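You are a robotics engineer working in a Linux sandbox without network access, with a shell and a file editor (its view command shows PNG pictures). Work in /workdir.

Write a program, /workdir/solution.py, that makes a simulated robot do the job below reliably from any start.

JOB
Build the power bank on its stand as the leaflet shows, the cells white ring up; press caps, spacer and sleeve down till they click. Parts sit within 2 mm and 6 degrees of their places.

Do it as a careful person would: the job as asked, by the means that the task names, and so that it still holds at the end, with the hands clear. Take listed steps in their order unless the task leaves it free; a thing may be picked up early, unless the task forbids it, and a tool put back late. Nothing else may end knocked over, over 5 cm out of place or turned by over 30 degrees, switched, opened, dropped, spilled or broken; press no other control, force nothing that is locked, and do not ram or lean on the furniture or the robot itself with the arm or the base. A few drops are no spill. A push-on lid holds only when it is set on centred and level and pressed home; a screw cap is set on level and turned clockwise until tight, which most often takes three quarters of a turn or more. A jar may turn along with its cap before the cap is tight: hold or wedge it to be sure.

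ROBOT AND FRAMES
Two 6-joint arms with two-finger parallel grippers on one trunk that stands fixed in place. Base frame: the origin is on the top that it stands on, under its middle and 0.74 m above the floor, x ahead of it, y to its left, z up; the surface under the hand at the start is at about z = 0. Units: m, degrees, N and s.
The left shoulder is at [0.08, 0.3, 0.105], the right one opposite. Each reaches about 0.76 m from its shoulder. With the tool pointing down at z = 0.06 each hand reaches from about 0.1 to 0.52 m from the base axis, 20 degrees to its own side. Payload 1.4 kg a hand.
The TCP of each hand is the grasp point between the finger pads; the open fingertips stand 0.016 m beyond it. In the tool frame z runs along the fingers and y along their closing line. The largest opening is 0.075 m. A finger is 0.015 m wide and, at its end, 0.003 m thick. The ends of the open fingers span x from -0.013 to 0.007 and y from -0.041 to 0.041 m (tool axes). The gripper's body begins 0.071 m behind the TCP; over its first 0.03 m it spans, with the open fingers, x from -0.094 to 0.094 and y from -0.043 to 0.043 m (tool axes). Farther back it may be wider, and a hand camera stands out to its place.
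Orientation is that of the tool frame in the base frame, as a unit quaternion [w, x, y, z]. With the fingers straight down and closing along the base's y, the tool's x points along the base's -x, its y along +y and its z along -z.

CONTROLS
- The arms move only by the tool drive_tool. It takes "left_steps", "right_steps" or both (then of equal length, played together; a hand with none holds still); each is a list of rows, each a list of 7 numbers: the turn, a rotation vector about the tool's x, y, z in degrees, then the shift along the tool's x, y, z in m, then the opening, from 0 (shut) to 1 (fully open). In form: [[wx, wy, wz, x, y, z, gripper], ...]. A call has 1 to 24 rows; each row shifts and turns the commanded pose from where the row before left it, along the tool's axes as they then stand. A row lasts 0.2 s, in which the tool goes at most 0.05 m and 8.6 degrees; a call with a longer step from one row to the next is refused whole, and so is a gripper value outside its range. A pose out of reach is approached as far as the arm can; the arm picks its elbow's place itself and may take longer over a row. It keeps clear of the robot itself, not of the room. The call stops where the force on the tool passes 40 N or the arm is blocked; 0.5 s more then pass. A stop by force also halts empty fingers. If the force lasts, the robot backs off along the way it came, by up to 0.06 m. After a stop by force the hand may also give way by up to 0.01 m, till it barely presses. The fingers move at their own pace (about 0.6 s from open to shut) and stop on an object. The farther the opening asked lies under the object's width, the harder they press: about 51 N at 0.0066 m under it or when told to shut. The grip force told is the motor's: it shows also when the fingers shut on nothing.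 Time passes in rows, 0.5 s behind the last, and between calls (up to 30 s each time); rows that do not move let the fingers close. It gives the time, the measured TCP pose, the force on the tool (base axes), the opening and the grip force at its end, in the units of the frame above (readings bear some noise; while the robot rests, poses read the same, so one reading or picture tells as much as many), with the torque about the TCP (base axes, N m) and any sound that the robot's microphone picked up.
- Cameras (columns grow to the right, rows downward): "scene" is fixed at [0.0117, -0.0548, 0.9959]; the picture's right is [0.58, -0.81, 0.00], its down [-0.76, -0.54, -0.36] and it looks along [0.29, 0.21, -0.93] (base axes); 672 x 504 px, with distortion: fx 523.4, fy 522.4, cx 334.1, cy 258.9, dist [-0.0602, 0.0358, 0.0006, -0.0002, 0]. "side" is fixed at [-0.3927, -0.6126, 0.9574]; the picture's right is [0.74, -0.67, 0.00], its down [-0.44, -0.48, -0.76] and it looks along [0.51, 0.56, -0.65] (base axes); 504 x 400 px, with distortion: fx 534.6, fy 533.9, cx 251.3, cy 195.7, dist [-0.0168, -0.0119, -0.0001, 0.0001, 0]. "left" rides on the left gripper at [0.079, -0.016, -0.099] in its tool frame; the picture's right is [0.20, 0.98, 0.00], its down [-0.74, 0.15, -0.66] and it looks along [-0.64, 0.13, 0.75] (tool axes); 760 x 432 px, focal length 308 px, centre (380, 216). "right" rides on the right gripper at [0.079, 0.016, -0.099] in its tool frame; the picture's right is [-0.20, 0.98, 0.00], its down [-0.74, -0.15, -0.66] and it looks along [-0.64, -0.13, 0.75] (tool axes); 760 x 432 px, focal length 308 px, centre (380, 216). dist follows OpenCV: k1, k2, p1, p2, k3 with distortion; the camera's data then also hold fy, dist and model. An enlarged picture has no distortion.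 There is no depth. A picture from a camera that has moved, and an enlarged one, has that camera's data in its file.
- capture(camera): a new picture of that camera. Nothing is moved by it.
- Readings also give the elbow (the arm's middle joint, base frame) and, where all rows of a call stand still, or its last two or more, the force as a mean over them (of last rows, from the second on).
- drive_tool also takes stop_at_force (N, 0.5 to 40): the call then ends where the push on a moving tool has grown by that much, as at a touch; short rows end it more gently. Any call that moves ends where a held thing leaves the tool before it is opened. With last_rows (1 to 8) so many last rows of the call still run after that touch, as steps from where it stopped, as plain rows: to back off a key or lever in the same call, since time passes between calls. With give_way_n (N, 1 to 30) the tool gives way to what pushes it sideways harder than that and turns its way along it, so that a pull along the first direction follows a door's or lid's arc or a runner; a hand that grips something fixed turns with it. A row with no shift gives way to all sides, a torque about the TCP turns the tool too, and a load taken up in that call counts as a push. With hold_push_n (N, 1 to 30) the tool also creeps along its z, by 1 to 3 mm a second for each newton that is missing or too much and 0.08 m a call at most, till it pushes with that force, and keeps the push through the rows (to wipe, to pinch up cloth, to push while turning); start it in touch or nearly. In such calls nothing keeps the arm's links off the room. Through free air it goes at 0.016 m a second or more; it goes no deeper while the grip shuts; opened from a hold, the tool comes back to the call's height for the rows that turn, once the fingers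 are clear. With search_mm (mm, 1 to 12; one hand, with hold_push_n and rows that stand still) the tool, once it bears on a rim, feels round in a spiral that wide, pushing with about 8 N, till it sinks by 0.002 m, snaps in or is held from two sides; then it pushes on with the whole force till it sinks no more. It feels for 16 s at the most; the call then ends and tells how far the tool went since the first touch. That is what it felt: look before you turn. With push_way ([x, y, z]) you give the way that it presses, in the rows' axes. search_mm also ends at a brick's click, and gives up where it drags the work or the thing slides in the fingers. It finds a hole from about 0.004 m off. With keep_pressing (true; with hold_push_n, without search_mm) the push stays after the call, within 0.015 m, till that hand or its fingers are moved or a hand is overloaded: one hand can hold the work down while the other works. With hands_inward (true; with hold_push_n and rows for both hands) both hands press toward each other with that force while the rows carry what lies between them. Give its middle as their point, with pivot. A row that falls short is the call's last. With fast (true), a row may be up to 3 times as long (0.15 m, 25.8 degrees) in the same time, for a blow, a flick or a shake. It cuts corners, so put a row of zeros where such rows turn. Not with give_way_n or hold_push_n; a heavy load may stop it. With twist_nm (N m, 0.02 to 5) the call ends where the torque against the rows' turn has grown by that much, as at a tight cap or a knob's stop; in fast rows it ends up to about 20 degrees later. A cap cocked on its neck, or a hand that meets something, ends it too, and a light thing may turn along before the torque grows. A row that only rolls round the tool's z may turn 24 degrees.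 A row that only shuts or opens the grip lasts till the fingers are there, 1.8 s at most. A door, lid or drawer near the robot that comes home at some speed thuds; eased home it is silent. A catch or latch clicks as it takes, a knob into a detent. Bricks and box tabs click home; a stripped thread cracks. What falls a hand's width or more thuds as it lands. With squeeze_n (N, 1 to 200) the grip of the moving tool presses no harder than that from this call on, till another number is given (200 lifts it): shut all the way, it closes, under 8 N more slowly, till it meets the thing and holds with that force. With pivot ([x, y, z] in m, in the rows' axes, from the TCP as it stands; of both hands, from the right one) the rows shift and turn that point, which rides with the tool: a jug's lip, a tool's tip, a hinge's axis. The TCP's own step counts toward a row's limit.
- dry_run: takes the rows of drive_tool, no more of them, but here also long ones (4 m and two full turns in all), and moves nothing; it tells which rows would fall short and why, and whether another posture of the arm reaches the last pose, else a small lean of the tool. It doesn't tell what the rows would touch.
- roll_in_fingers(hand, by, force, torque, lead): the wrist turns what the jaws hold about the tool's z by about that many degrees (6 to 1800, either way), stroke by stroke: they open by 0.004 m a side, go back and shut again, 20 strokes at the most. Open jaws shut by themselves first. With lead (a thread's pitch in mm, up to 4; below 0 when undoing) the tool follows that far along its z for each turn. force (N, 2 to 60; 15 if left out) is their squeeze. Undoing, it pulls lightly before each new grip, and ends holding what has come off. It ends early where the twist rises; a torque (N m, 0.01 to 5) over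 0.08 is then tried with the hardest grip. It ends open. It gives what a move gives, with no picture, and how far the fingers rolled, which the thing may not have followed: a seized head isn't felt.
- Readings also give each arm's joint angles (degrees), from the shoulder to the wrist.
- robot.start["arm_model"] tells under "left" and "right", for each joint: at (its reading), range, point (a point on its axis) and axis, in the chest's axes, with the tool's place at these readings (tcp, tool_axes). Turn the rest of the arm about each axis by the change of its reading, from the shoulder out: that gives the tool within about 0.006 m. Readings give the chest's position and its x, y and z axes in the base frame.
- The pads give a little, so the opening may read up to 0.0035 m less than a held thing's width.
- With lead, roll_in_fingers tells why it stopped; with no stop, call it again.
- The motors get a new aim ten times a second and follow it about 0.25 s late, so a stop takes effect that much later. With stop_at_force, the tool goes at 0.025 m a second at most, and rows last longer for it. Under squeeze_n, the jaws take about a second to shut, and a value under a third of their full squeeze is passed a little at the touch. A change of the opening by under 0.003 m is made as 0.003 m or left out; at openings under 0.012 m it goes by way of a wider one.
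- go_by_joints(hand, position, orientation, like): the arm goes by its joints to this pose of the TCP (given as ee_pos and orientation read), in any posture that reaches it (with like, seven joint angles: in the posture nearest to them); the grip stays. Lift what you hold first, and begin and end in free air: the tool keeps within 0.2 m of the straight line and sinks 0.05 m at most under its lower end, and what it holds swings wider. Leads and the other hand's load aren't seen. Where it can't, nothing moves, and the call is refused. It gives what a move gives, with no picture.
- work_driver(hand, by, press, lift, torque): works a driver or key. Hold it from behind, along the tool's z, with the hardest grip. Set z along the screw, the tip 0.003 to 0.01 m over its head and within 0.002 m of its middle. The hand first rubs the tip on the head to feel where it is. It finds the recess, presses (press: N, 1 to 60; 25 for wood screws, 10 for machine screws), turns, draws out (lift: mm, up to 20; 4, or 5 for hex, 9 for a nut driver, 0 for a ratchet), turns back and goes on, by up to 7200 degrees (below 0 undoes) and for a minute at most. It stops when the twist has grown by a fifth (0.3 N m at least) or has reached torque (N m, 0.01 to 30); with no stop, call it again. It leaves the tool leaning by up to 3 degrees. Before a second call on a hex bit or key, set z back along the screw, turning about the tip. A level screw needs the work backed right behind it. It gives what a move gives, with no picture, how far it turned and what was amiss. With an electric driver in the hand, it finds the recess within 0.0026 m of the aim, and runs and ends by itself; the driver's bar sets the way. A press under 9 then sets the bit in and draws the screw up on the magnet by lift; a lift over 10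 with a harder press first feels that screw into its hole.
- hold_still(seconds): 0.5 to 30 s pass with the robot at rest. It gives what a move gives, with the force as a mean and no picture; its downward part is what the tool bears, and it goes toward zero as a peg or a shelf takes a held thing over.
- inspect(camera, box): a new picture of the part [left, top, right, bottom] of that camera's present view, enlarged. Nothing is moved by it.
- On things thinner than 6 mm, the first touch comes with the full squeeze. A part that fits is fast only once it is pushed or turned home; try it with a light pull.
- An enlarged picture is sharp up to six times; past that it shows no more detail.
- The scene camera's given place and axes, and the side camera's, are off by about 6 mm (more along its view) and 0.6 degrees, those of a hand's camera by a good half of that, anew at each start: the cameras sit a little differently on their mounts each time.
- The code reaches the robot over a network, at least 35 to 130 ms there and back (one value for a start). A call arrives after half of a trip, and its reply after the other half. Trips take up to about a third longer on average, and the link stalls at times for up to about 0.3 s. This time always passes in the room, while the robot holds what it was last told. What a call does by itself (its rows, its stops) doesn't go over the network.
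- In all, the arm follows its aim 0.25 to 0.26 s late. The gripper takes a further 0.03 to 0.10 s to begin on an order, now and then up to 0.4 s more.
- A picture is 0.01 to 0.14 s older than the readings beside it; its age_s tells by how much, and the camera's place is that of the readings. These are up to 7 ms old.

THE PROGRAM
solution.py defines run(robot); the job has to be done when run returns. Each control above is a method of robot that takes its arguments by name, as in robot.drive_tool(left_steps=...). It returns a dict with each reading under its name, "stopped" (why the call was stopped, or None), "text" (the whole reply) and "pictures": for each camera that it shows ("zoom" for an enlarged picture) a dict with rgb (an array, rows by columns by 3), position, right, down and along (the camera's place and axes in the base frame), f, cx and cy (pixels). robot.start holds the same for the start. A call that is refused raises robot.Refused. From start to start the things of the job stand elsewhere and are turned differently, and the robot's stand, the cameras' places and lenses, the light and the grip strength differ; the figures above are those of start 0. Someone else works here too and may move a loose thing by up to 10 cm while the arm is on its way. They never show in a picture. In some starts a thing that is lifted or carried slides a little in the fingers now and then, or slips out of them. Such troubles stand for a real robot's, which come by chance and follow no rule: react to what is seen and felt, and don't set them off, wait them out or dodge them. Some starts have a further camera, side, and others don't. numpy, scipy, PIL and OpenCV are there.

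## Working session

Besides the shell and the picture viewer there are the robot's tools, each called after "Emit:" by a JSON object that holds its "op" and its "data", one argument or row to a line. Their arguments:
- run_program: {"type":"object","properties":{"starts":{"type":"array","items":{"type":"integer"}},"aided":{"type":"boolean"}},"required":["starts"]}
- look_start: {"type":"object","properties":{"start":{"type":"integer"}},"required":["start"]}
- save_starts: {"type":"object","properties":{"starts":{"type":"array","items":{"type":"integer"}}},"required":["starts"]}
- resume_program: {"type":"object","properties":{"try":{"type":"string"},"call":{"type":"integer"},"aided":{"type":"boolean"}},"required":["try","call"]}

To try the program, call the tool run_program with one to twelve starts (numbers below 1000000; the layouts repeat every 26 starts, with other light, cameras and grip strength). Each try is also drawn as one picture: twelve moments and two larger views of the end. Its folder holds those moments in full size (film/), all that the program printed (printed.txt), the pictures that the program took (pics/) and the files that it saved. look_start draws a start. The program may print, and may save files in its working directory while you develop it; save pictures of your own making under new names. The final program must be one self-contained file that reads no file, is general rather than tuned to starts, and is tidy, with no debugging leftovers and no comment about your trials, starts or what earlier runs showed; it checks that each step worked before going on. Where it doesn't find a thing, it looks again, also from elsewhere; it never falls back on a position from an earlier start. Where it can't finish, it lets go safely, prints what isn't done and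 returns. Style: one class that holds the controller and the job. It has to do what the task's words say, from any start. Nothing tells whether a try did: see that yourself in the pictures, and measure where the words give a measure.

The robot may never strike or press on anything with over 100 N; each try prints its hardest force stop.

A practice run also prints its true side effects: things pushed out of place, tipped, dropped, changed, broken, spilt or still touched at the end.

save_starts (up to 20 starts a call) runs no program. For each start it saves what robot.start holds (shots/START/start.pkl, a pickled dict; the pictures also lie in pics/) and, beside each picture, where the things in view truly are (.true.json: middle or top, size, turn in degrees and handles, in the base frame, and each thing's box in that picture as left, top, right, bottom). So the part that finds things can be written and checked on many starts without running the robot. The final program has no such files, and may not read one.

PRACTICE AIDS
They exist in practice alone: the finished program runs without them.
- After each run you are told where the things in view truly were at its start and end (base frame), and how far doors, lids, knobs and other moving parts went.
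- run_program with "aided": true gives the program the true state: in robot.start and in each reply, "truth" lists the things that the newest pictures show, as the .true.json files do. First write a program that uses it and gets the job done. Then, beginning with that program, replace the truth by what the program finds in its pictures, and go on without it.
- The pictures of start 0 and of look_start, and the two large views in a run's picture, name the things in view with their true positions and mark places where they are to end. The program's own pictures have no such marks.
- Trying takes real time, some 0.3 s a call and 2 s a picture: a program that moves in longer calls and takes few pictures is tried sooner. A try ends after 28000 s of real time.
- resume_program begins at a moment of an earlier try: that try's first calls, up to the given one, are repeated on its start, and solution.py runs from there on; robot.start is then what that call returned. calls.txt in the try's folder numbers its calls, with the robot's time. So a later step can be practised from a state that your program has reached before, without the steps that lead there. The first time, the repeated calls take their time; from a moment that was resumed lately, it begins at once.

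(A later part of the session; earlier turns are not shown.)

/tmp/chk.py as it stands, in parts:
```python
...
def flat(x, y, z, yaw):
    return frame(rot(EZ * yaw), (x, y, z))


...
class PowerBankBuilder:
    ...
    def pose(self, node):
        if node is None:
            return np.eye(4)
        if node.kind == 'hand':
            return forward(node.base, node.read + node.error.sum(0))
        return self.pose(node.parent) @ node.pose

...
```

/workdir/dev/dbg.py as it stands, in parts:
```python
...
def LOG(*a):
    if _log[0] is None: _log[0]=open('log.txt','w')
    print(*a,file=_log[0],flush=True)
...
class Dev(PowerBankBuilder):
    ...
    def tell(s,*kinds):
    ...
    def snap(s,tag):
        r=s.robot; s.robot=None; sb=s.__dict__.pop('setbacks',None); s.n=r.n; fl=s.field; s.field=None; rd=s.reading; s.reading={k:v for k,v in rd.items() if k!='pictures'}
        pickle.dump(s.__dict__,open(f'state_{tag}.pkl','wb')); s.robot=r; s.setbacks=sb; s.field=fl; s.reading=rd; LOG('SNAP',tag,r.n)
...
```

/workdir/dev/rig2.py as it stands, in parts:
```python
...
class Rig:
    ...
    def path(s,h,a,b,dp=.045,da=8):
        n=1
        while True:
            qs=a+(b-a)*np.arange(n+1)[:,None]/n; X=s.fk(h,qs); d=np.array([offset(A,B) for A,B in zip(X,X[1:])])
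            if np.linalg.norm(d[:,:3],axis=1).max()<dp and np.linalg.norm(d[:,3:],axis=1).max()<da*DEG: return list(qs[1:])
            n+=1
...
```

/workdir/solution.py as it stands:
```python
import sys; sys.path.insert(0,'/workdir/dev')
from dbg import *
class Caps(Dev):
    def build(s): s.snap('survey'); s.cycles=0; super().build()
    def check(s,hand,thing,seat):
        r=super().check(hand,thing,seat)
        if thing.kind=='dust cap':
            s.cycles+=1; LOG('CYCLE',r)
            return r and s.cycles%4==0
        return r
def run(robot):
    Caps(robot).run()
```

```bash
cd /workdir; sed -n 58,75p dev/dbg.py | cut -c1-260; cat > dev/sol_plate.py <<'E'
import sys; sys.path.insert(0,'/workdir/dev')
from dbg import *
class Plate(Dev):
    wrong=None
    def build(s): s.snap('survey'); s.first=True; super().build()
    def wanted(s): return [p for p in super().wanted() if p.kind in ('foot cap','plate','spacer')]
    def place_of(s,thing,seat,height=0.):
        X=super().place_of(thing,seat,height)
        return X if s.wrong is None else X@s.wrong
    def insert(s,hand,seat):
        if hand.held.kind=='plate' and s.first:
            s.first=False; r=np.random.default_rng(int(abs(s.pose(s.stand)[0,3])*1e6)); k=r.integers(4)
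            d=[(7,0,0),(-5,1,0),(1,3.5,0),(3,1,4)][k]*r.choice([-1,1],3); LOG('WRONG',d)
            s.wrong=flat(d[0]*MM,d[1]*MM,0,d[2]*DEG)
        try: super().insert(hand,seat)
        finally: s.wrong=None
    def rake(s,thing,*a):
        s.tell('plate'); super().rake(thing,*a); s.tell('plate')
def run(robot):
    Plate(robot).run()
E
cp dev/sol_plate.py solution.py
```

```text
            s.snap('search%d'%s.robot.n); s.views=None
        return super().search(views)
    def true(s,t):
        T=[u for u in getattr(s.robot,'seen',None) or [] if KIND.get(u['name'])==t.kind]
        if not T or t.pose is None: return None
        c=apply(s.pose(t),t.shape.middle); u=min(T,key=lambda u:np.linalg.norm(c-u['centre']))
        LOG('   TRUTH',t.kind,f2(np.array(u['centre'])*1e3,0),'z',u['foot_top_z'],'yaw',u['yaw'],'tilt',u.get('tilt'),'| est',f2(c*1e3,0),'yaw %.0f tilt %.0f'%(yaw_of(s.pose(t))/DEG,tilt_of(s.pose(t))/DEG)); return u
    def identify(s,t,*a):
        r=super().identify(t,*a); LOG(s.robot.n,'IDENT',r); s.true(t); return r
    def tell(s,*kinds):
        T=getattr(s.robot,'seen',None)
        if not T: return
        st=[t for t in T if 'stand' in t['name']]
        if st: s.tstand=st[0]
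        S=inv(flat(*s.tstand['centre'][:2],0,s.tstand['yaw']*DEG))
        for t in T:
            c=apply(S,t['centre'])
            if KIND.get(t['name']) in kinds and np.linalg.norm(c[:2])<.07: LOG('   TRUE',KIND[t['name']],f2(c*1e3,1),t['foot_top_z'],'yaw',(t['yaw']-s.tstand['yaw']+90)%180-90,'tilt',t.get('tilt'))
```

Emit:
{"op": "run_program", "data": {
  "starts": [149,151,73,74,108,111,113,114,115,116,117,118],
  "aided": true
}}

```text
start 149: the program ran to its end; ended at 278 s after 232 calls; force stops 0; side effects: none; picture: runs/061_start149/film.png
truly, at the start (base frame, m): steel assembly stand middle [0.241, 0.49, 0.009], turned -103.0 degrees; copper contact plate middle [0.158, 0.699, 0.015], turned -82.0 degrees; purple round cell middle [0.359, 0.514, 0.033], turned 162.0 degrees; purple round cell middle [0.156, 0.17, 0.033], turned -12.0 degrees; purple round cell middle [0.356, 0.43, 0.033], turned 30.0 degrees; purple round cell middle [0.187, 0.32, 0.033], turned 79.0 degrees; purple round cell middle [0.32, 0.15, 0.033], turned 166.0 degrees; red cell bridge middle [0.097, 0.426, 0.008], turned 1.0 degrees; green charger board middle [0.269, 0.714, 0.018], turned -82.0 degrees; black foot cap middle [0.103, 0.691, 0.018], turned -82.0 degrees; white cell spacer middle [0.402, 0.453, 0.011], turned -91.0 degrees; blue metal sleeve middle [0.378, 0.251, 0.043], turned -94.0 degrees; grey top cap middle [0.11, 0.548, 0.004], turned -31.0 degrees; orange dust cap middle [0.423, 0.192, 0.005], turned -90.0 degrees; orange dust cap middle [0.196, 0.263, 0.005], turned -126.0 degrees; long parts board middle [0.186, 0.702, 0.007], turned -82.0 degrees
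truly, at the end (base frame, m): steel assembly stand middle [0.241, 0.49, 0.009], turned -103.0 degrees; copper contact plate middle [0.241, 0.491, 0.021], turned -103.0 degrees; purple round cell middle [0.359, 0.514, 0.033], turned 162.0 degrees; purple round cell middle [0.156, 0.17, 0.033], turned -12.0 degrees; purple round cell middle [0.356, 0.43, 0.033], turned 30.0 degrees; purple round cell middle [0.187, 0.32, 0.033], turned 79.0 degrees; purple round cell middle [0.32, 0.15, 0.033], turned 166.0 degrees; red cell bridge middle [0.097, 0.426, 0.008], turned 1.0 degrees; green charger board middle [0.269, 0.714, 0.018], turned -82.0 degrees; black foot cap middle [0.241, 0.49, 0.019], turned -103.0 degrees; white cell spacer middle [0.241, 0.49, 0.032], turned -103.0 degrees; blue metal sleeve middle [0.378, 0.251, 0.043], turned -94.0 degrees; grey top cap middle [0.11, 0.548, 0.004], turned -31.0 degrees; orange dust cap middle [0.423, 0.192, 0.005], turned -90.0 degrees; orange dust cap middle [0.196, 0.263, 0.005], turned -126.0 degrees; new socket board middle [0.239, 0.095, 0.015], turned -90.0 degrees
plate: the plate is not home
plate: the plate is not where it was
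The power bank is built.

start 151: the program ran to its end; ended at 255 s after 213 calls; force stops 1, the hardest at 43 N; side effects: none; picture: runs/061_start151/film.png
truly, at the start (base frame, m): steel assembly stand middle [0.232, 0.281, 0.009], turned 172.0 degrees; copper contact plate middle [0.298, 0.466, 0.015], turned -100.0 degrees; purple round cell middle [0.054, 0.069, 0.033], turned 85.0 degrees; purple round cell middle [0.1, -0.079, 0.033], turned 6.0 degrees; purple round cell middle [0.367, 0.304, 0.033], turned 6.0 degrees; purple round cell middle [0.489, 0.0, 0.033], turned -167.0 degrees; purple round cell middle [0.422, 0.188, 0.033], turned -131.0 degrees; red cell bridge middle [0.427, 0.295, 0.008], turned 70.0 degrees; green charger board middle [0.408, 0.448, 0.018], turned -100.0 degrees; black foot cap middle [0.243, 0.476, 0.018], turned -100.0 degrees; white cell spacer middle [0.157, 0.092, 0.011], turned -6.0 degrees; blue metal sleeve middle [0.424, 0.026, 0.043], turned -83.0 degrees; grey top cap middle [0.44, 0.168, 0.004], turned 47.0 degrees; orange dust cap middle [0.18, 0.135, 0.005], turned 46.0 degrees; orange dust cap middle [0.241, -0.032, 0.005], turned -23.0 degrees; teal phone back middle [0.324, -0.29, 0.031], turned -90.0 degrees
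truly, at the end (base frame, m): steel assembly stand middle [0.232, 0.281, 0.009], turned 172.0 degrees; copper contact plate middle [0.231, 0.281, 0.021], turned 173.0 degrees; purple round cell middle [0.054, 0.069, 0.033], turned 85.0 degrees; purple round cell middle [0.1, -0.079, 0.033], turned 6.0 degrees; purple round cell middle [0.367, 0.304, 0.033], turned 6.0 degrees; purple round cell middle [0.489, 0.0, 0.033], turned -167.0 degrees; purple round cell middle [0.422, 0.188, 0.033], turned -131.0 degrees; red cell bridge middle [0.427, 0.295, 0.008], turned 70.0 degrees; green charger board middle [0.408, 0.448, 0.018], turned -100.0 degrees; black foot cap middle [0.232, 0.281, 0.019], turned 173.0 degrees; white cell spacer middle [0.232, 0.281, 0.032], turned -7.0 degrees; blue metal sleeve middle [0.424, 0.026, 0.043], turned -83.0 degrees; grey top cap middle [0.44, 0.168, 0.004], turned 47.0 degrees; orange dust cap middle [0.18, 0.135, 0.005], turned 46.0 degrees; orange dust cap middle [0.241, -0.032, 0.005], turned -23.0 degrees; long parts board middle [0.326, 0.462, 0.007], turned -100.0 degrees
plate: the plate is not home
The power bank is built.

start 73: the program ran to its end; ended at 640 s after 440 calls; force stops 0; side effects: none; picture: runs/061_start73/film.png
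truly, at the start (base frame, m): steel assembly stand middle [0.232, 0.281, 0.009], turned 172.0 degrees; copper contact plate middle [0.298, 0.466, 0.015], turned -100.0 degrees; purple round cell middle [0.054, 0.069, 0.033], turned 85.0 degrees; purple round cell middle [0.1, -0.079, 0.033], turned 6.0 degrees; purple round cell middle [0.367, 0.304, 0.033], turned 6.0 degrees; purple round cell middle [0.489, 0.0, 0.033], turned -167.0 degrees; purple round cell middle [0.422, 0.188, 0.033], turned -131.0 degrees; red cell bridge middle [0.427, 0.295, 0.008], turned 70.0 degrees; green charger board middle [0.408, 0.448, 0.018], turned -100.0 degrees; black foot cap middle [0.243, 0.476, 0.018], turned -100.0 degrees; white cell spacer middle [0.157, 0.092, 0.011], turned -6.0 degrees; blue metal sleeve middle [0.424, 0.026, 0.043], turned -83.0 degrees; grey top cap middle [0.44, 0.168, 0.004], turned 47.0 degrees; orange dust cap middle [0.18, 0.135, 0.005], turned 46.0 degrees; orange dust cap middle [0.241, -0.032, 0.005], turned -23.0 degrees; teal phone back middle [0.324, -0.29, 0.031], turned -90.0 degrees
truly, at the end (base frame, m): steel assembly stand middle [0.232, 0.281, 0.009], turned 172.0 degrees; copper contact plate middle [0.231, 0.282, 0.021], turned 172.0 degrees; purple round cell middle [0.054, 0.069, 0.033], turned 85.0 degrees; purple round cell middle [0.1, -0.079, 0.033], turned 6.0 degrees; purple round cell middle [0.367, 0.304, 0.033], turned 6.0 degrees; purple round cell middle [0.489, 0.0, 0.033], turned -167.0 degrees; purple round cell middle [0.422, 0.188, 0.033], turned -131.0 degrees; red cell bridge middle [0.427, 0.295, 0.008], turned 70.0 degrees; green charger board middle [0.408, 0.448, 0.018], turned -100.0 degrees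; black foot cap middle [0.232, 0.281, 0.019], turned 172.0 degrees; white cell spacer middle [0.232, 0.281, 0.032], turned -8.0 degrees; blue metal sleeve middle [0.424, 0.026, 0.043], turned -83.0 degrees; grey top cap middle [0.44, 0.168, 0.004], turned 47.0 degrees; orange dust cap middle [0.18, 0.135, 0.005], turned 46.0 degrees; orange dust cap middle [0.241, -0.032, 0.005], turned -23.0 degrees; long parts board middle [0.326, 0.462, 0.007], turned -100.0 degrees
plate: the plate is not home
plate: the plate was not gripped well
plate: the plate was not gripped well
The power bank is built.

start 74: the program ran to its end; ended at 1376 s after 998 calls; force stops 0; side effects: none; picture: runs/061_start74/film.png
truly, at the start (base frame, m): steel assembly stand middle [0.206, 0.341, 0.009], turned 94.0 degrees; copper contact plate middle [0.3, 0.552, 0.015], turned -76.0 degrees; purple round cell middle [0.312, 0.286, 0.033], turned -157.0 degrees; purple round cell middle [0.484, 0.066, 0.033], turned 85.0 degrees; purple round cell middle [0.26, 0.212, 0.033], turned -64.0 degrees; purple round cell middle [0.418, 0.43, 0.033], turned -82.0 degrees; purple round cell middle [0.431, 0.266, 0.033], turned 24.0 degrees; red cell bridge middle [0.075, 0.55, 0.008], turned 67.0 degrees; green charger board middle [0.408, 0.578, 0.018], turned -76.0 degrees; black foot cap middle [0.245, 0.539, 0.018], turned -76.0 degrees; white cell spacer middle [0.266, 0.096, 0.011], turned -53.0 degrees; blue metal sleeve middle [0.348, 0.381, 0.015], turned -90.0 degrees; grey top cap middle [0.042, 0.145, 0.004], turned -10.0 degrees; orange dust cap middle [0.087, 0.031, 0.005], turned 30.0 degrees; orange dust cap middle [0.204, -0.008, 0.005], turned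 -148.0 degrees; teal phone back middle [0.324, -0.19, 0.031], turned -90.0 degrees
truly, at the end (base frame, m): steel assembly stand middle [0.206, 0.341, 0.009], turned 94.0 degrees; copper contact plate middle [0.206, 0.341, 0.021], turned -86.0 degrees; purple round cell middle [0.312, 0.286, 0.033], turned -157.0 degrees; purple round cell middle [0.484, 0.066, 0.033], turned 85.0 degrees; purple round cell middle [0.26, 0.212, 0.033], turned -64.0 degrees; purple round cell middle [0.418, 0.43, 0.033], turned -82.0 degrees; purple round cell middle [0.431, 0.266, 0.033], turned 24.0 degrees; red cell bridge middle [0.075, 0.55, 0.008], turned 67.0 degrees; green charger board middle [0.408, 0.578, 0.018], turned -76.0 degrees; black foot cap middle [0.206, 0.341, 0.019], turned -86.0 degrees; white cell spacer middle [0.206, 0.341, 0.032], turned 94.0 degrees; blue metal sleeve middle [0.348, 0.381, 0.015], turned -90.0 degrees; grey top cap middle [0.042, 0.145, 0.004], turned -10.0 degrees; orange dust cap middle [0.087, 0.031, 0.005], turned 30.0 degrees; orange dust cap middle [0.204, -0.008, 0.005], turned -148.0 degrees; long parts board middle [0.327, 0.559, 0.007], turned -76.0 degrees
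plate: the plate is not home
plate: the plate was not gripped well
plate: the plate was not gripped well
plate: the plate was not gripped well
plate: the plate was not gripped well
plate: the plate was not gripped well
plate: the plate was not gripped well
plate: the plate was not gripped well
spacer: the spacer is not where it was
The power bank is built.

start 108: the program ran to its end; ended at 181 s after 122 calls; force stops 0; side effects: none; picture: runs/061_start108/film.png
truly, at the start (base frame, m): steel assembly stand middle [0.28, 0.231, 0.009], turned -18.0 degrees; copper contact plate middle [0.242, 0.439, 0.015], turned -113.0 degrees; purple round cell middle [0.317, -0.061, 0.033], turned 24.0 degrees; purple round cell middle [0.257, 0.129, 0.033], turned -9.0 degrees; purple round cell middle [0.16, 0.179, 0.033], turned -43.0 degrees; purple round cell middle [0.447, -0.128, 0.033], turned 123.0 degrees; purple round cell middle [0.083, 0.127, 0.033], turned 55.0 degrees; red cell bridge middle [0.294, 0.418, 0.013], turned -113.0 degrees; green charger board middle [0.345, 0.396, 0.018], turned -113.0 degrees; black foot cap middle [0.19, 0.461, 0.018], turned -113.0 degrees; white cell spacer middle [0.438, 0.386, 0.011], turned 79.0 degrees; blue metal sleeve middle [0.439, 0.014, 0.015], turned -88.0 degrees; grey top cap middle [0.165, 0.04, 0.004], turned -46.0 degrees; orange dust cap middle [0.183, 0.124, 0.005], turned 48.0 degrees; orange dust cap middle [0.469, 0.245, 0.005], turned 119.0 degrees; teal phone back middle [0.324, -0.29, 0.031], turned -90.0 degrees
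truly, at the end (base frame, m): steel assembly stand middle [0.28, 0.231, 0.009], turned -18.0 degrees; copper contact plate middle [0.28, 0.231, 0.021], turned 162.0 degrees; purple round cell middle [0.317, -0.061, 0.033], turned 24.0 degrees; purple round cell middle [0.257, 0.129, 0.033], turned -9.0 degrees; purple round cell middle [0.16, 0.179, 0.033], turned -43.0 degrees; purple round cell middle [0.447, -0.128, 0.033], turned 123.0 degrees; purple round cell middle [0.083, 0.127, 0.033], turned 55.0 degrees; red cell bridge middle [0.294, 0.418, 0.013], turned -113.0 degrees; green charger board middle [0.345, 0.396, 0.018], turned -113.0 degrees; black foot cap middle [0.28, 0.231, 0.019], turned 162.0 degrees; white cell spacer middle [0.28, 0.231, 0.032], turned -18.0 degrees; blue metal sleeve middle [0.439, 0.014, 0.015], turned -88.0 degrees; grey top cap middle [0.165, 0.04, 0.004], turned -46.0 degrees; orange dust cap middle [0.183, 0.124, 0.005], turned 48.0 degrees; orange dust cap middle [0.469, 0.245, 0.005], turned 119.0 degrees; long parts board middle [0.268, 0.428, 0.007], turned -113.0 degrees
The power bank is built.

start 111: the program ran to its end; ended at 424 s after 308 calls; force stops 0; side effects: none; picture: runs/061_start111/film.png
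truly, at the start (base frame, m): steel assembly stand middle [0.318, 0.161, 0.009], turned -81.0 degrees; copper contact plate middle [0.313, 0.38, 0.015], turned -100.0 degrees; purple round cell middle [0.403, 0.179, 0.033], turned 179.0 degrees; purple round cell middle [0.423, -0.139, 0.033], turned -53.0 degrees; purple round cell middle [0.296, 0.011, 0.033], turned -2.0 degrees; purple round cell middle [0.207, 0.113, 0.033], turned -73.0 degrees; purple round cell middle [0.188, 0.162, 0.033], turned 14.0 degrees; red cell bridge middle [0.368, 0.37, 0.013], turned -100.0 degrees; green charger board middle [0.423, 0.36, 0.018], turned -100.0 degrees; black foot cap middle [0.258, 0.389, 0.018], turned -100.0 degrees; white cell spacer middle [0.195, -0.037, 0.011], turned -93.0 degrees; blue metal sleeve middle [0.456, 0.192, 0.043], turned -101.0 degrees; grey top cap middle [0.149, -0.167, 0.004], turned -111.0 degrees; orange dust cap middle [0.25, -0.141, 0.005], turned -69.0 degrees; orange dust cap middle [0.099, 0.118, 0.005], turned -65.0 degrees; long parts board middle [0.341, 0.375, 0.007], turned -100.0 degrees
truly, at the end (base frame, m): steel assembly stand middle [0.318, 0.161, 0.009], turned -81.0 degrees; copper contact plate middle [0.319, 0.161, 0.021], turned 99.0 degrees; purple round cell middle [0.403, 0.179, 0.033], turned 179.0 degrees; purple round cell middle [0.423, -0.139, 0.033], turned -53.0 degrees; purple round cell middle [0.296, 0.011, 0.033], turned -2.0 degrees; purple round cell middle [0.207, 0.113, 0.033], turned -73.0 degrees; purple round cell middle [0.188, 0.162, 0.033], turned 14.0 degrees; red cell bridge middle [0.368, 0.37, 0.013], turned -100.0 degrees; green charger board middle [0.423, 0.36, 0.018], turned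 -100.0 degrees; black foot cap middle [0.318, 0.161, 0.019], turned 99.0 degrees; white cell spacer middle [0.318, 0.161, 0.032], turned -81.0 degrees; blue metal sleeve middle [0.456, 0.192, 0.043], turned -101.0 degrees; grey top cap middle [0.149, -0.167, 0.004], turned -111.0 degrees; orange dust cap middle [0.25, -0.141, 0.005], turned -69.0 degrees; orange dust cap middle [0.099, 0.118, 0.005], turned -65.0 degrees; long parts board middle [0.341, 0.375, 0.007], turned -100.0 degrees
plate: the plate is not home
plate: the plate was not gripped well
The power bank is built.

start 113: the program ran to its end; ended at 932 s after 674 calls; force stops 2, the hardest at 71 N; side effects: none; picture: runs/061_start113/film.png
truly, at the start (base frame, m): steel assembly stand middle [0.172, 0.127, 0.009], turned -121.0 degrees; copper contact plate middle [0.31, 0.319, 0.015], turned -95.0 degrees; purple round cell middle [0.274, 0.178, 0.033], turned 35.0 degrees; purple round cell middle [0.123, -0.041, 0.033], turned 92.0 degrees; purple round cell middle [0.258, -0.184, 0.033], turned 173.0 degrees; purple round cell middle [0.444, -0.098, 0.033], turned 151.0 degrees; purple round cell middle [0.278, -0.11, 0.033], turned -120.0 degrees; red cell bridge middle [0.149, 0.386, 0.008], turned 14.0 degrees; green charger board middle [0.422, 0.31, 0.018], turned -95.0 degrees; black foot cap middle [0.255, 0.324, 0.018], turned -95.0 degrees; white cell spacer middle [0.367, 0.149, 0.011], turned -124.0 degrees; blue metal sleeve middle [0.428, 0.021, 0.015], turned 91.0 degrees; grey top cap middle [0.249, -0.042, 0.004], turned 3.0 degrees; orange dust cap middle [0.126, -0.117, 0.005], turned 121.0 degrees; orange dust cap middle [0.372, -0.208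, 0.005], turned 31.0 degrees; long parts board middle [0.338, 0.317, 0.007], turned -95.0 degrees
truly, at the end (base frame, m): steel assembly stand middle [0.172, 0.127, 0.009], turned -121.0 degrees; copper contact plate middle [0.172, 0.127, 0.021], turned 58.0 degrees; purple round cell middle [0.274, 0.178, 0.033], turned 35.0 degrees; purple round cell middle [0.123, -0.041, 0.033], turned 92.0 degrees; purple round cell middle [0.258, -0.184, 0.033], turned 173.0 degrees; purple round cell middle [0.444, -0.098, 0.033], turned 151.0 degrees; purple round cell middle [0.278, -0.11, 0.033], turned -120.0 degrees; red cell bridge middle [0.149, 0.386, 0.008], turned 14.0 degrees; green charger board middle [0.422, 0.31, 0.018], turned -95.0 degrees; black foot cap middle [0.172, 0.127, 0.019], turned -121.0 degrees; white cell spacer middle [0.172, 0.127, 0.032], turned -121.0 degrees; blue metal sleeve middle [0.428, 0.021, 0.015], turned 91.0 degrees; grey top cap middle [0.249, -0.042, 0.004], turned 3.0 degrees; orange dust cap middle [0.126, -0.117, 0.005], turned 121.0 degrees; orange dust cap middle [0.372, -0.208, 0.005], turned 31.0 degrees; long parts board middle [0.338, 0.317, 0.007], turned -95.0 degrees
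plate: the plate is not home
plate: the plate was not gripped well
plate: the plate was not gripped well
plate: the plate was not gripped well
plate: the plate was not gripped well
spacer: the spacer is not home
The power bank is built.

start 114: the program ran to its end; ended at 2741 s after 1929 calls; force stops 0; side effects: none; picture: runs/061_start114/film.png
truly, at the start (base frame, m): steel assembly stand middle [0.262, 0.122, 0.009], turned -85.0 degrees; copper contact plate middle [0.302, 0.368, 0.015], turned -53.0 degrees; purple round cell middle [0.118, 0.03, 0.033], turned -153.0 degrees; purple round cell middle [0.18, 0.074, 0.033], turned -110.0 degrees; purple round cell middle [0.182, 0.208, 0.033], turned 80.0 degrees; purple round cell middle [0.174, -0.012, 0.033], turned -126.0 degrees; purple round cell middle [0.453, 0.039, 0.033], turned -120.0 degrees; red cell bridge middle [0.405, 0.158, 0.008], turned 144.0 degrees; green charger board middle [0.392, 0.434, 0.018], turned -53.0 degrees; black foot cap middle [0.257, 0.334, 0.018], turned -53.0 degrees; white cell spacer middle [0.113, -0.132, 0.011], turned 118.0 degrees; blue metal sleeve middle [0.464, -0.068, 0.043], turned -90.0 degrees; grey top cap middle [0.224, -0.12, 0.004], turned 56.0 degrees; orange dust cap middle [0.231, -0.035, 0.005], turned -17.0 degrees; orange dust cap middle [0.411, -0.184, 0.005], turned -3.0 degrees; teal phone back middle [0.324, -0.39, 0.031], turned -90.0 degrees
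truly, at the end (base frame, m): steel assembly stand middle [0.261, 0.121, 0.009], turned -86.0 degrees; copper contact plate middle [0.261, 0.116, 0.023], turned -86.0 degrees; purple round cell middle [0.118, 0.03, 0.033], turned -153.0 degrees; purple round cell middle [0.18, 0.074, 0.033], turned -110.0 degrees; purple round cell middle [0.182, 0.208, 0.033], turned 80.0 degrees; purple round cell middle [0.174, -0.012, 0.033], turned -126.0 degrees; purple round cell middle [0.453, 0.039, 0.033], turned -120.0 degrees; red cell bridge middle [0.405, 0.158, 0.008], turned 144.0 degrees; green charger board middle [0.392, 0.434, 0.018], turned -53.0 degrees; black foot cap middle [0.261, 0.121, 0.019], turned 95.0 degrees; white cell spacer middle [0.113, -0.132, 0.011], turned 118.0 degrees; blue metal sleeve middle [0.464, -0.068, 0.043], turned -90.0 degrees; grey top cap middle [0.224, -0.12, 0.004], turned 56.0 degrees; orange dust cap middle [0.231, -0.035, 0.005], turned -17.0 degrees; orange dust cap middle [0.411, -0.184, 0.005], turned -3.0 degrees; long parts board middle [0.324, 0.384, 0.007], turned -53.0 degrees
foot cap: the left arm was stopped: stopped in row 2 (left hand): the held thing left the tool; the commanded pose is now the measured one
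plate: the plate is not home
plate: the plate was not gripped well
plate: the plate was not gripped well
plate: the plate was not gripped well
plate: the plate was not gripped well
plate: the plate was not gripped well
plate: the plate was not gripped well
plate: the plate was not gripped well
plate: the plate was not gripped well
plate: the plate was not gripped well
plate: the plate was not gripped well
plate: the plate was not gripped well
plate: the plate was not gripped well
plate: the plate was not gripped well
plate: the plate was not gripped well
plate: the plate was not gripped well
Giving up: the plate could not be fitted.
Not fitted: plate, spacer.

start 115: the program ran to its end; ended at 1009 s after 660 calls; force stops 0; side effects: none; picture: runs/061_start115/film.png
truly, at the start (base frame, m): steel assembly stand middle [0.307, 0.039, 0.009], turned -77.0 degrees; copper contact plate middle [0.314, 0.237, 0.015], turned -96.0 degrees; purple round cell middle [0.444, 0.08, 0.033], turned -127.0 degrees; purple round cell middle [0.296, -0.225, 0.033], turned 2.0 degrees; purple round cell middle [0.415, 0.005, 0.033], turned 12.0 degrees; purple round cell middle [0.434, -0.038, 0.033], turned -55.0 degrees; purple round cell middle [0.216, 0.029, 0.033], turned -154.0 degrees; red cell bridge middle [0.14, 0.122, 0.008], turned 100.0 degrees; green charger board middle [0.426, 0.226, 0.018], turned -96.0 degrees; black foot cap middle [0.258, 0.242, 0.018], turned -96.0 degrees; white cell spacer middle [0.302, -0.145, 0.011], turned -89.0 degrees; blue metal sleeve middle [0.474, -0.193, 0.015], turned -30.0 degrees; grey top cap middle [0.172, -0.197, 0.004], turned 101.0 degrees; orange dust cap middle [0.228, -0.272, 0.005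], turned -16.0 degrees; orange dust cap middle [0.139, 0.038, 0.005], turned 136.0 degrees; long parts board middle [0.342, 0.234, 0.007], turned -96.0 degrees
truly, at the end (base frame, m): steel assembly stand middle [0.307, 0.039, 0.009], turned -77.0 degrees; copper contact plate middle [0.307, 0.039, 0.021], turned 103.0 degrees; purple round cell middle [0.444, 0.08, 0.033], turned -127.0 degrees; purple round cell middle [0.296, -0.225, 0.033], turned 2.0 degrees; purple round cell middle [0.415, 0.005, 0.033], turned 12.0 degrees; purple round cell middle [0.434, -0.038, 0.033], turned -55.0 degrees; purple round cell middle [0.216, 0.029, 0.033], turned -154.0 degrees; red cell bridge middle [0.14, 0.122, 0.008], turned 100.0 degrees; green charger board middle [0.426, 0.226, 0.018], turned -96.0 degrees; black foot cap middle [0.307, 0.039, 0.019], turned 103.0 degrees; white cell spacer middle [0.307, 0.039, 0.032], turned -77.0 degrees; blue metal sleeve middle [0.474, -0.193, 0.015], turned -30.0 degrees; grey top cap middle [0.172, -0.197, 0.004], turned 101.0 degrees; orange dust cap middle [0.228, -0.272, 0.005], turned -16.0 degrees; orange dust cap middle [0.139, 0.038, 0.005], turned 136.0 degrees; long parts board middle [0.342, 0.234, 0.007], turned -96.0 degrees
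plate: the plate is not home
plate: the right arm was stopped: stopped in row 4 (right hand): the held thing left the tool; the commanded pose is now the measured one
plate: the plate was not gripped well
plate: the plate was not gripped well
plate: the plate was not gripped well
The power bank is built.

start 116: the program ran to its end; ended at 225 s after 156 calls; force stops 0; side effects: none; picture: runs/061_start116/film.png
truly, at the start (base frame, m): steel assembly stand middle [0.3, 0.054, 0.009], turned -86.0 degrees; copper contact plate middle [0.289, 0.25, 0.015], turned -79.0 degrees; purple round cell middle [0.375, -0.334, 0.033], turned -40.0 degrees; purple round cell middle [0.448, 0.116, 0.033], turned 129.0 degrees; purple round cell middle [0.461, 0.014, 0.033], turned -138.0 degrees; purple round cell middle [0.289, -0.227, 0.033], turned 108.0 degrees; purple round cell middle [0.157, -0.133, 0.033], turned 105.0 degrees; red cell bridge middle [0.114, 0.181, 0.008], turned -105.0 degrees; green charger board middle [0.399, 0.271, 0.018], turned -79.0 degrees; black foot cap middle [0.234, 0.24, 0.018], turned -79.0 degrees; white cell spacer middle [0.207, -0.143, 0.011], turned -87.0 degrees; blue metal sleeve middle [0.468, -0.231, 0.015], turned -60.0 degrees; grey top cap middle [0.129, 0.036, 0.004], turned 1.0 degrees; orange dust cap middle [0.185, -0.039, 0.005], turned 155.0 degrees; orange dust cap middle [0.404, 0.048, 0.005], turned -66.0 degrees; long parts board middle [0.317, 0.256, 0.007], turned -79.0 degrees
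truly, at the end (base frame, m): steel assembly stand middle [0.3, 0.054, 0.009], turned -86.0 degrees; copper contact plate middle [0.3, 0.053, 0.021], turned -86.0 degrees; purple round cell middle [0.375, -0.334, 0.033], turned -40.0 degrees; purple round cell middle [0.448, 0.116, 0.033], turned 129.0 degrees; purple round cell middle [0.461, 0.014, 0.033], turned -138.0 degrees; purple round cell middle [0.289, -0.227, 0.033], turned 108.0 degrees; purple round cell middle [0.157, -0.133, 0.033], turned 105.0 degrees; red cell bridge middle [0.114, 0.181, 0.008], turned -105.0 degrees; green charger board middle [0.399, 0.271, 0.018], turned -79.0 degrees; black foot cap middle [0.3, 0.054, 0.019], turned 94.0 degrees; white cell spacer middle [0.3, 0.054, 0.032], turned -86.0 degrees; blue metal sleeve middle [0.468, -0.231, 0.015], turned -60.0 degrees; grey top cap middle [0.129, 0.036, 0.004], turned 1.0 degrees; orange dust cap middle [0.185, -0.039, 0.005], turned 155.0 degrees; orange dust cap middle [0.404, 0.048, 0.005], turned -66.0 degrees; long parts board middle [0.317, 0.256, 0.007], turned -79.0 degrees
foot cap: the left arm was stopped: stopped in row 14 (left hand): the held thing left the tool; the commanded pose is now the measured one
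The power bank is built.

start 117: the program ran to its end; ended at 1259 s after 951 calls; force stops 0; side effects: none; picture: runs/061_start117/film.png
truly, at the start (base frame, m): steel assembly stand middle [0.32, 0.365, 0.009], turned -83.0 degrees; copper contact plate middle [0.284, 0.54, 0.015], turned -88.0 degrees; purple round cell middle [0.415, 0.171, 0.033], turned -16.0 degrees; purple round cell middle [0.463, 0.354, 0.033], turned 68.0 degrees; purple round cell middle [0.237, 0.084, 0.033], turned -167.0 degrees; purple round cell middle [0.299, 0.093, 0.033], turned 53.0 degrees; purple round cell middle [0.139, 0.125, 0.033], turned 67.0 degrees; red cell bridge middle [0.059, 0.49, 0.008], turned 117.0 degrees; green charger board middle [0.396, 0.544, 0.018], turned -88.0 degrees; black foot cap middle [0.228, 0.538, 0.018], turned -88.0 degrees; white cell spacer middle [0.406, 0.316, 0.011], turned -86.0 degrees; blue metal sleeve middle [0.421, 0.042, 0.015], turned 88.0 degrees; grey top cap middle [0.186, 0.245, 0.004], turned 5.0 degrees; orange dust cap middle [0.169, 0.165, 0.005], turned -176.0 degrees; orange dust cap middle [0.465, 0.149, 0.005], turned 39.0 degrees; teal phone back middle [0.324, -0.19, 0.031], turned -90.0 degrees
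truly, at the end (base frame, m): steel assembly stand middle [0.32, 0.365, 0.009], turned -83.0 degrees; copper contact plate middle [0.32, 0.366, 0.021], turned -83.0 degrees; purple round cell middle [0.415, 0.171, 0.033], turned -16.0 degrees; purple round cell middle [0.463, 0.354, 0.033], turned 68.0 degrees; purple round cell middle [0.237, 0.084, 0.033], turned -167.0 degrees; purple round cell middle [0.299, 0.093, 0.033], turned 53.0 degrees; purple round cell middle [0.139, 0.125, 0.033], turned 67.0 degrees; red cell bridge middle [0.059, 0.49, 0.008], turned 117.0 degrees; green charger board middle [0.396, 0.544, 0.018], turned -88.0 degrees; black foot cap middle [0.32, 0.365, 0.019], turned -83.0 degrees; white cell spacer middle [0.32, 0.365, 0.032], turned -83.0 degrees; blue metal sleeve middle [0.421, 0.042, 0.015], turned 88.0 degrees; grey top cap middle [0.186, 0.245, 0.004], turned 5.0 degrees; orange dust cap middle [0.465, 0.149, 0.005], turned 39.0 degrees; black cell holder middle [0.354, 0.155, 0.008], turned -90.0 degrees; new socket board middle [0.289, -0.055, 0.015], turned -90.0 degrees
plate: the plate is not home
plate: the left arm was stopped: stopped in row 1 (left hand): the held thing left the tool; the commanded pose is now the measured one
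plate: the left arm was stopped: stopped in row 5 (left hand): the held thing left the tool; the commanded pose is now the measured one
plate: the plate is not where it was
plate: the plate was not gripped well
plate: the plate was not gripped well
plate: the plate was not gripped well
plate: the plate was not gripped well
spacer: the spacer is not home
spacer: the spacer is not home
spacer: the spacer is not home
The power bank is built.

start 118: the program ran to its end; ended at 2844 s after 1880 calls; force stops 0; side effects: bank contacts is still touched; picture: runs/061_start118/film.png
truly, at the start (base frame, m): steel assembly stand middle [0.387, 0.164, 0.009], turned 84.0 degrees; copper contact plate middle [0.279, 0.372, 0.015], turned -98.0 degrees; purple round cell middle [0.167, 0.035, 0.033], turned 60.0 degrees; purple round cell middle [0.112, 0.144, 0.033], turned -146.0 degrees; purple round cell middle [0.263, -0.089, 0.033], turned -26.0 degrees; purple round cell middle [0.255, 0.216, 0.033], turned -69.0 degrees; purple round cell middle [0.165, -0.006, 0.033], turned -172.0 degrees; red cell bridge middle [0.212, 0.123, 0.008], turned -124.0 degrees; green charger board middle [0.39, 0.356, 0.018], turned -98.0 degrees; black foot cap middle [0.224, 0.38, 0.018], turned -98.0 degrees; white cell spacer middle [0.133, -0.195, 0.011], turned -72.0 degrees; blue metal sleeve middle [0.409, -0.179, 0.015], turned -156.0 degrees; grey top cap middle [0.248, -0.026, 0.004], turned -90.0 degrees; orange dust cap middle [0.084, 0.064, 0.005], turned -157.0 degrees; orange dust cap middle [0.089, -0.11, 0.005], turned -156.0 degrees; teal phone back middle [0.324, -0.39, 0.031], turned -90.0 degrees
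truly, at the end (base frame, m): steel assembly stand middle [0.387, 0.164, 0.009], turned 84.0 degrees; copper contact plate middle [0.202, 0.392, 0.161], turned 26.0 degrees; purple round cell middle [0.167, 0.035, 0.033], turned 60.0 degrees; purple round cell middle [0.112, 0.144, 0.033], turned -146.0 degrees; purple round cell middle [0.263, -0.089, 0.033], turned -26.0 degrees; purple round cell middle [0.255, 0.216, 0.033], turned -69.0 degrees; purple round cell middle [0.165, -0.006, 0.033], turned -172.0 degrees; red cell bridge middle [0.212, 0.123, 0.008], turned -124.0 degrees; green charger board middle [0.39, 0.355, 0.018], turned -98.0 degrees; black foot cap middle [0.387, 0.164, 0.019], turned -97.0 degrees; white cell spacer middle [0.133, -0.195, 0.011], turned -72.0 degrees; blue metal sleeve middle [0.409, -0.179, 0.015], turned -156.0 degrees; grey top cap middle [0.248, -0.026, 0.004], turned -90.0 degrees; orange dust cap middle [0.084, 0.064, 0.005], turned -157.0 degrees; orange dust cap middle [0.089, -0.11, 0.005], turned -156.0 degrees; long parts board middle [0.307, 0.368, 0.007], turned -98.0 degrees
plate: the plate is not home
plate: the plate was not gripped well
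plate: the plate was not gripped well
plate: the plate was not gripped well
plate: the plate was not gripped well
plate: the plate was not gripped well
plate: the plate was not gripped well
plate: the plate was not gripped well
plate: the plate was not gripped well
plate: the plate was not gripped well
plate: the plate was not gripped well
plate: the plate was not gripped well
plate: the plate was not gripped well
plate: the plate was not gripped well
plate: the plate was not gripped well
plate: the left arm was stopped: stopped in row 1 (left hand): the held thing left the tool; the commanded pose is now the measured one
Giving up: the plate could not be fitted.
Not fitted: plate, spacer.
```

```bash
cd /workdir; for s in 114 117 149; do echo == $s; awk '/WRONG/{p=1} p' runs/061_start$s/log.txt | grep "WRONG\|TRUE plate\|bearing\|raked\|TROUBLE\|width\|fitted" | cut -c1-130 | head -26; done
```

```text
== 114
WRONG [7 0 0]
160 fitted plate False 0
160 TROUBLE the plate is not home
   TRUE plate [7.0 -0.6 23.0] [0.019, 0.028] yaw -1.0 tilt 3
180 bearing 10.20
181 raked [6.32 -5.66 -5.83 1.25 2.25 -0.39] 3.40
   TRUE plate [7.0 -0.6 23.0] [0.019, 0.028] yaw -1.0 tilt 3
   TRUE plate [7.0 -0.6 23.0] [0.019, 0.028] yaw -1.0 tilt 3
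209 bearing 7.50
210 raked [5.59 -4.34 -6.21 1.14 1.94 0.20] 3.50
   TRUE plate [7.0 -0.6 23.0] [0.019, 0.028] yaw -1.0 tilt 3
   TRUE plate [7.0 -0.6 23.0] [0.019, 0.028] yaw -1.0 tilt 3
238 bearing 7.90
239 raked [6.75 -5.52 -5.92 1.41 1.85 0.12] 3.00
   TRUE plate [7.0 -0.6 23.0] [0.019, 0.028] yaw -1.0 tilt 3
268 width plate 24.90
270 TROUBLE the plate was not gripped well
   TRUE plate [7.0 -0.6 23.0] [0.019, 0.028] yaw -1.0 tilt 3
298 bearing 8.20
299 raked [4.35 -6.41 -5.14 1.83 1.41 0.06] 2.00
   TRUE plate [7.0 -0.6 23.0] [0.019, 0.028] yaw -1.0 tilt 3
   TRUE plate [7.0 -0.6 23.0] [0.019, 0.028] yaw -1.0 tilt 3
327 bearing 6.50
328 raked [4.68 -5.24 -5.77 1.51 1.27 0.12] 2.60
   TRUE plate [7.0 -0.6 23.0] [0.019, 0.028] yaw -1.0 tilt 3
   TRUE plate [7.0 -0.6 23.0] [0.019, 0.028] yaw -1.0 tilt 3
== 117
WRONG [-7  0  0]
102 fitted plate False 0
102 TROUBLE the plate is not home
   TRUE plate [6.1 0.3 23.0] [0.019, 0.028] yaw -1.0 tilt 3
122 bearing 8.10
123 raked [-2.83 2.38 -4.21 -0.67 -0.15 0.53] 2.30
   TRUE plate [4.1 0.5 23.0] [0.019, 0.028] yaw -1.0 tilt 3
   TRUE plate [4.1 0.5 23.0] [0.019, 0.028] yaw -1.0 tilt 3
152 bearing 4.30
153 raked [-3.98 0.31 -4.46 -0.33 -0.76 0.35] 6.00
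   TRUE plate [4.1 0.5 23.0] [0.019, 0.028] yaw -1.0 tilt 3
   TRUE plate [4.1 0.5 23.0] [0.019, 0.028] yaw -1.0 tilt 3
182 bearing 5.30
183 raked [-4.44 2.23 -4.89 -1.00 -0.71 0.48] 6.20
   TRUE plate [4.1 0.5 23.0] [0.019, 0.028] yaw -1.0 tilt 3
212 TROUBLE the left arm was stopped: stopped in row 1 (left hand): the held thing left the tool; the commanded pose is now the me
215 TROUBLE the left arm was stopped: stopped in row 5 (left hand): the held thing left the tool; the commanded pose is now the me
   TRUE plate [6.4 3.2 25.0] [0.019, 0.031] yaw 4.0 tilt 10
235 TROUBLE the plate is not where it was
   TRUE plate [6.4 3.2 25.0] [0.019, 0.031] yaw 4.0 tilt 10
260 bearing 6.20
261 raked [0.04 -9.15 -4.89 2.43 -0.02 0.14] 4.90
   TRUE plate [6.3 2.2 25.0] [0.019, 0.031] yaw 4.0 tilt 10
   TRUE plate [6.3 2.2 25.0] [0.019, 0.031] yaw 4.0 tilt 10
287 bearing 6.00
288 raked [-0.61 -6.75 -4.70 1.70 -0.27 0.10] 3.90
== 149
WRONG [ 1.  -3.5 -0. ]
125 fitted plate False 0
125 TROUBLE the plate is not home
   TRUE plate [-0.4 1.9 23.0] [0.019, 0.028] yaw 0.0 tilt 16
145 bearing 7.80
146 raked [0.66 4.11 -3.75 -1.15 0.61 0.60] 1.60
   TRUE plate [-1.0 -0.2 21.0] [0.019, 0.022] yaw 0.0 tilt 0
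   TRUE plate [-1.0 -0.2 21.0] [0.019, 0.022] yaw 0.0 tilt 0
173 TROUBLE the plate is not where it was
205 width spacer 21.50
230 fitted spacer True 1
```

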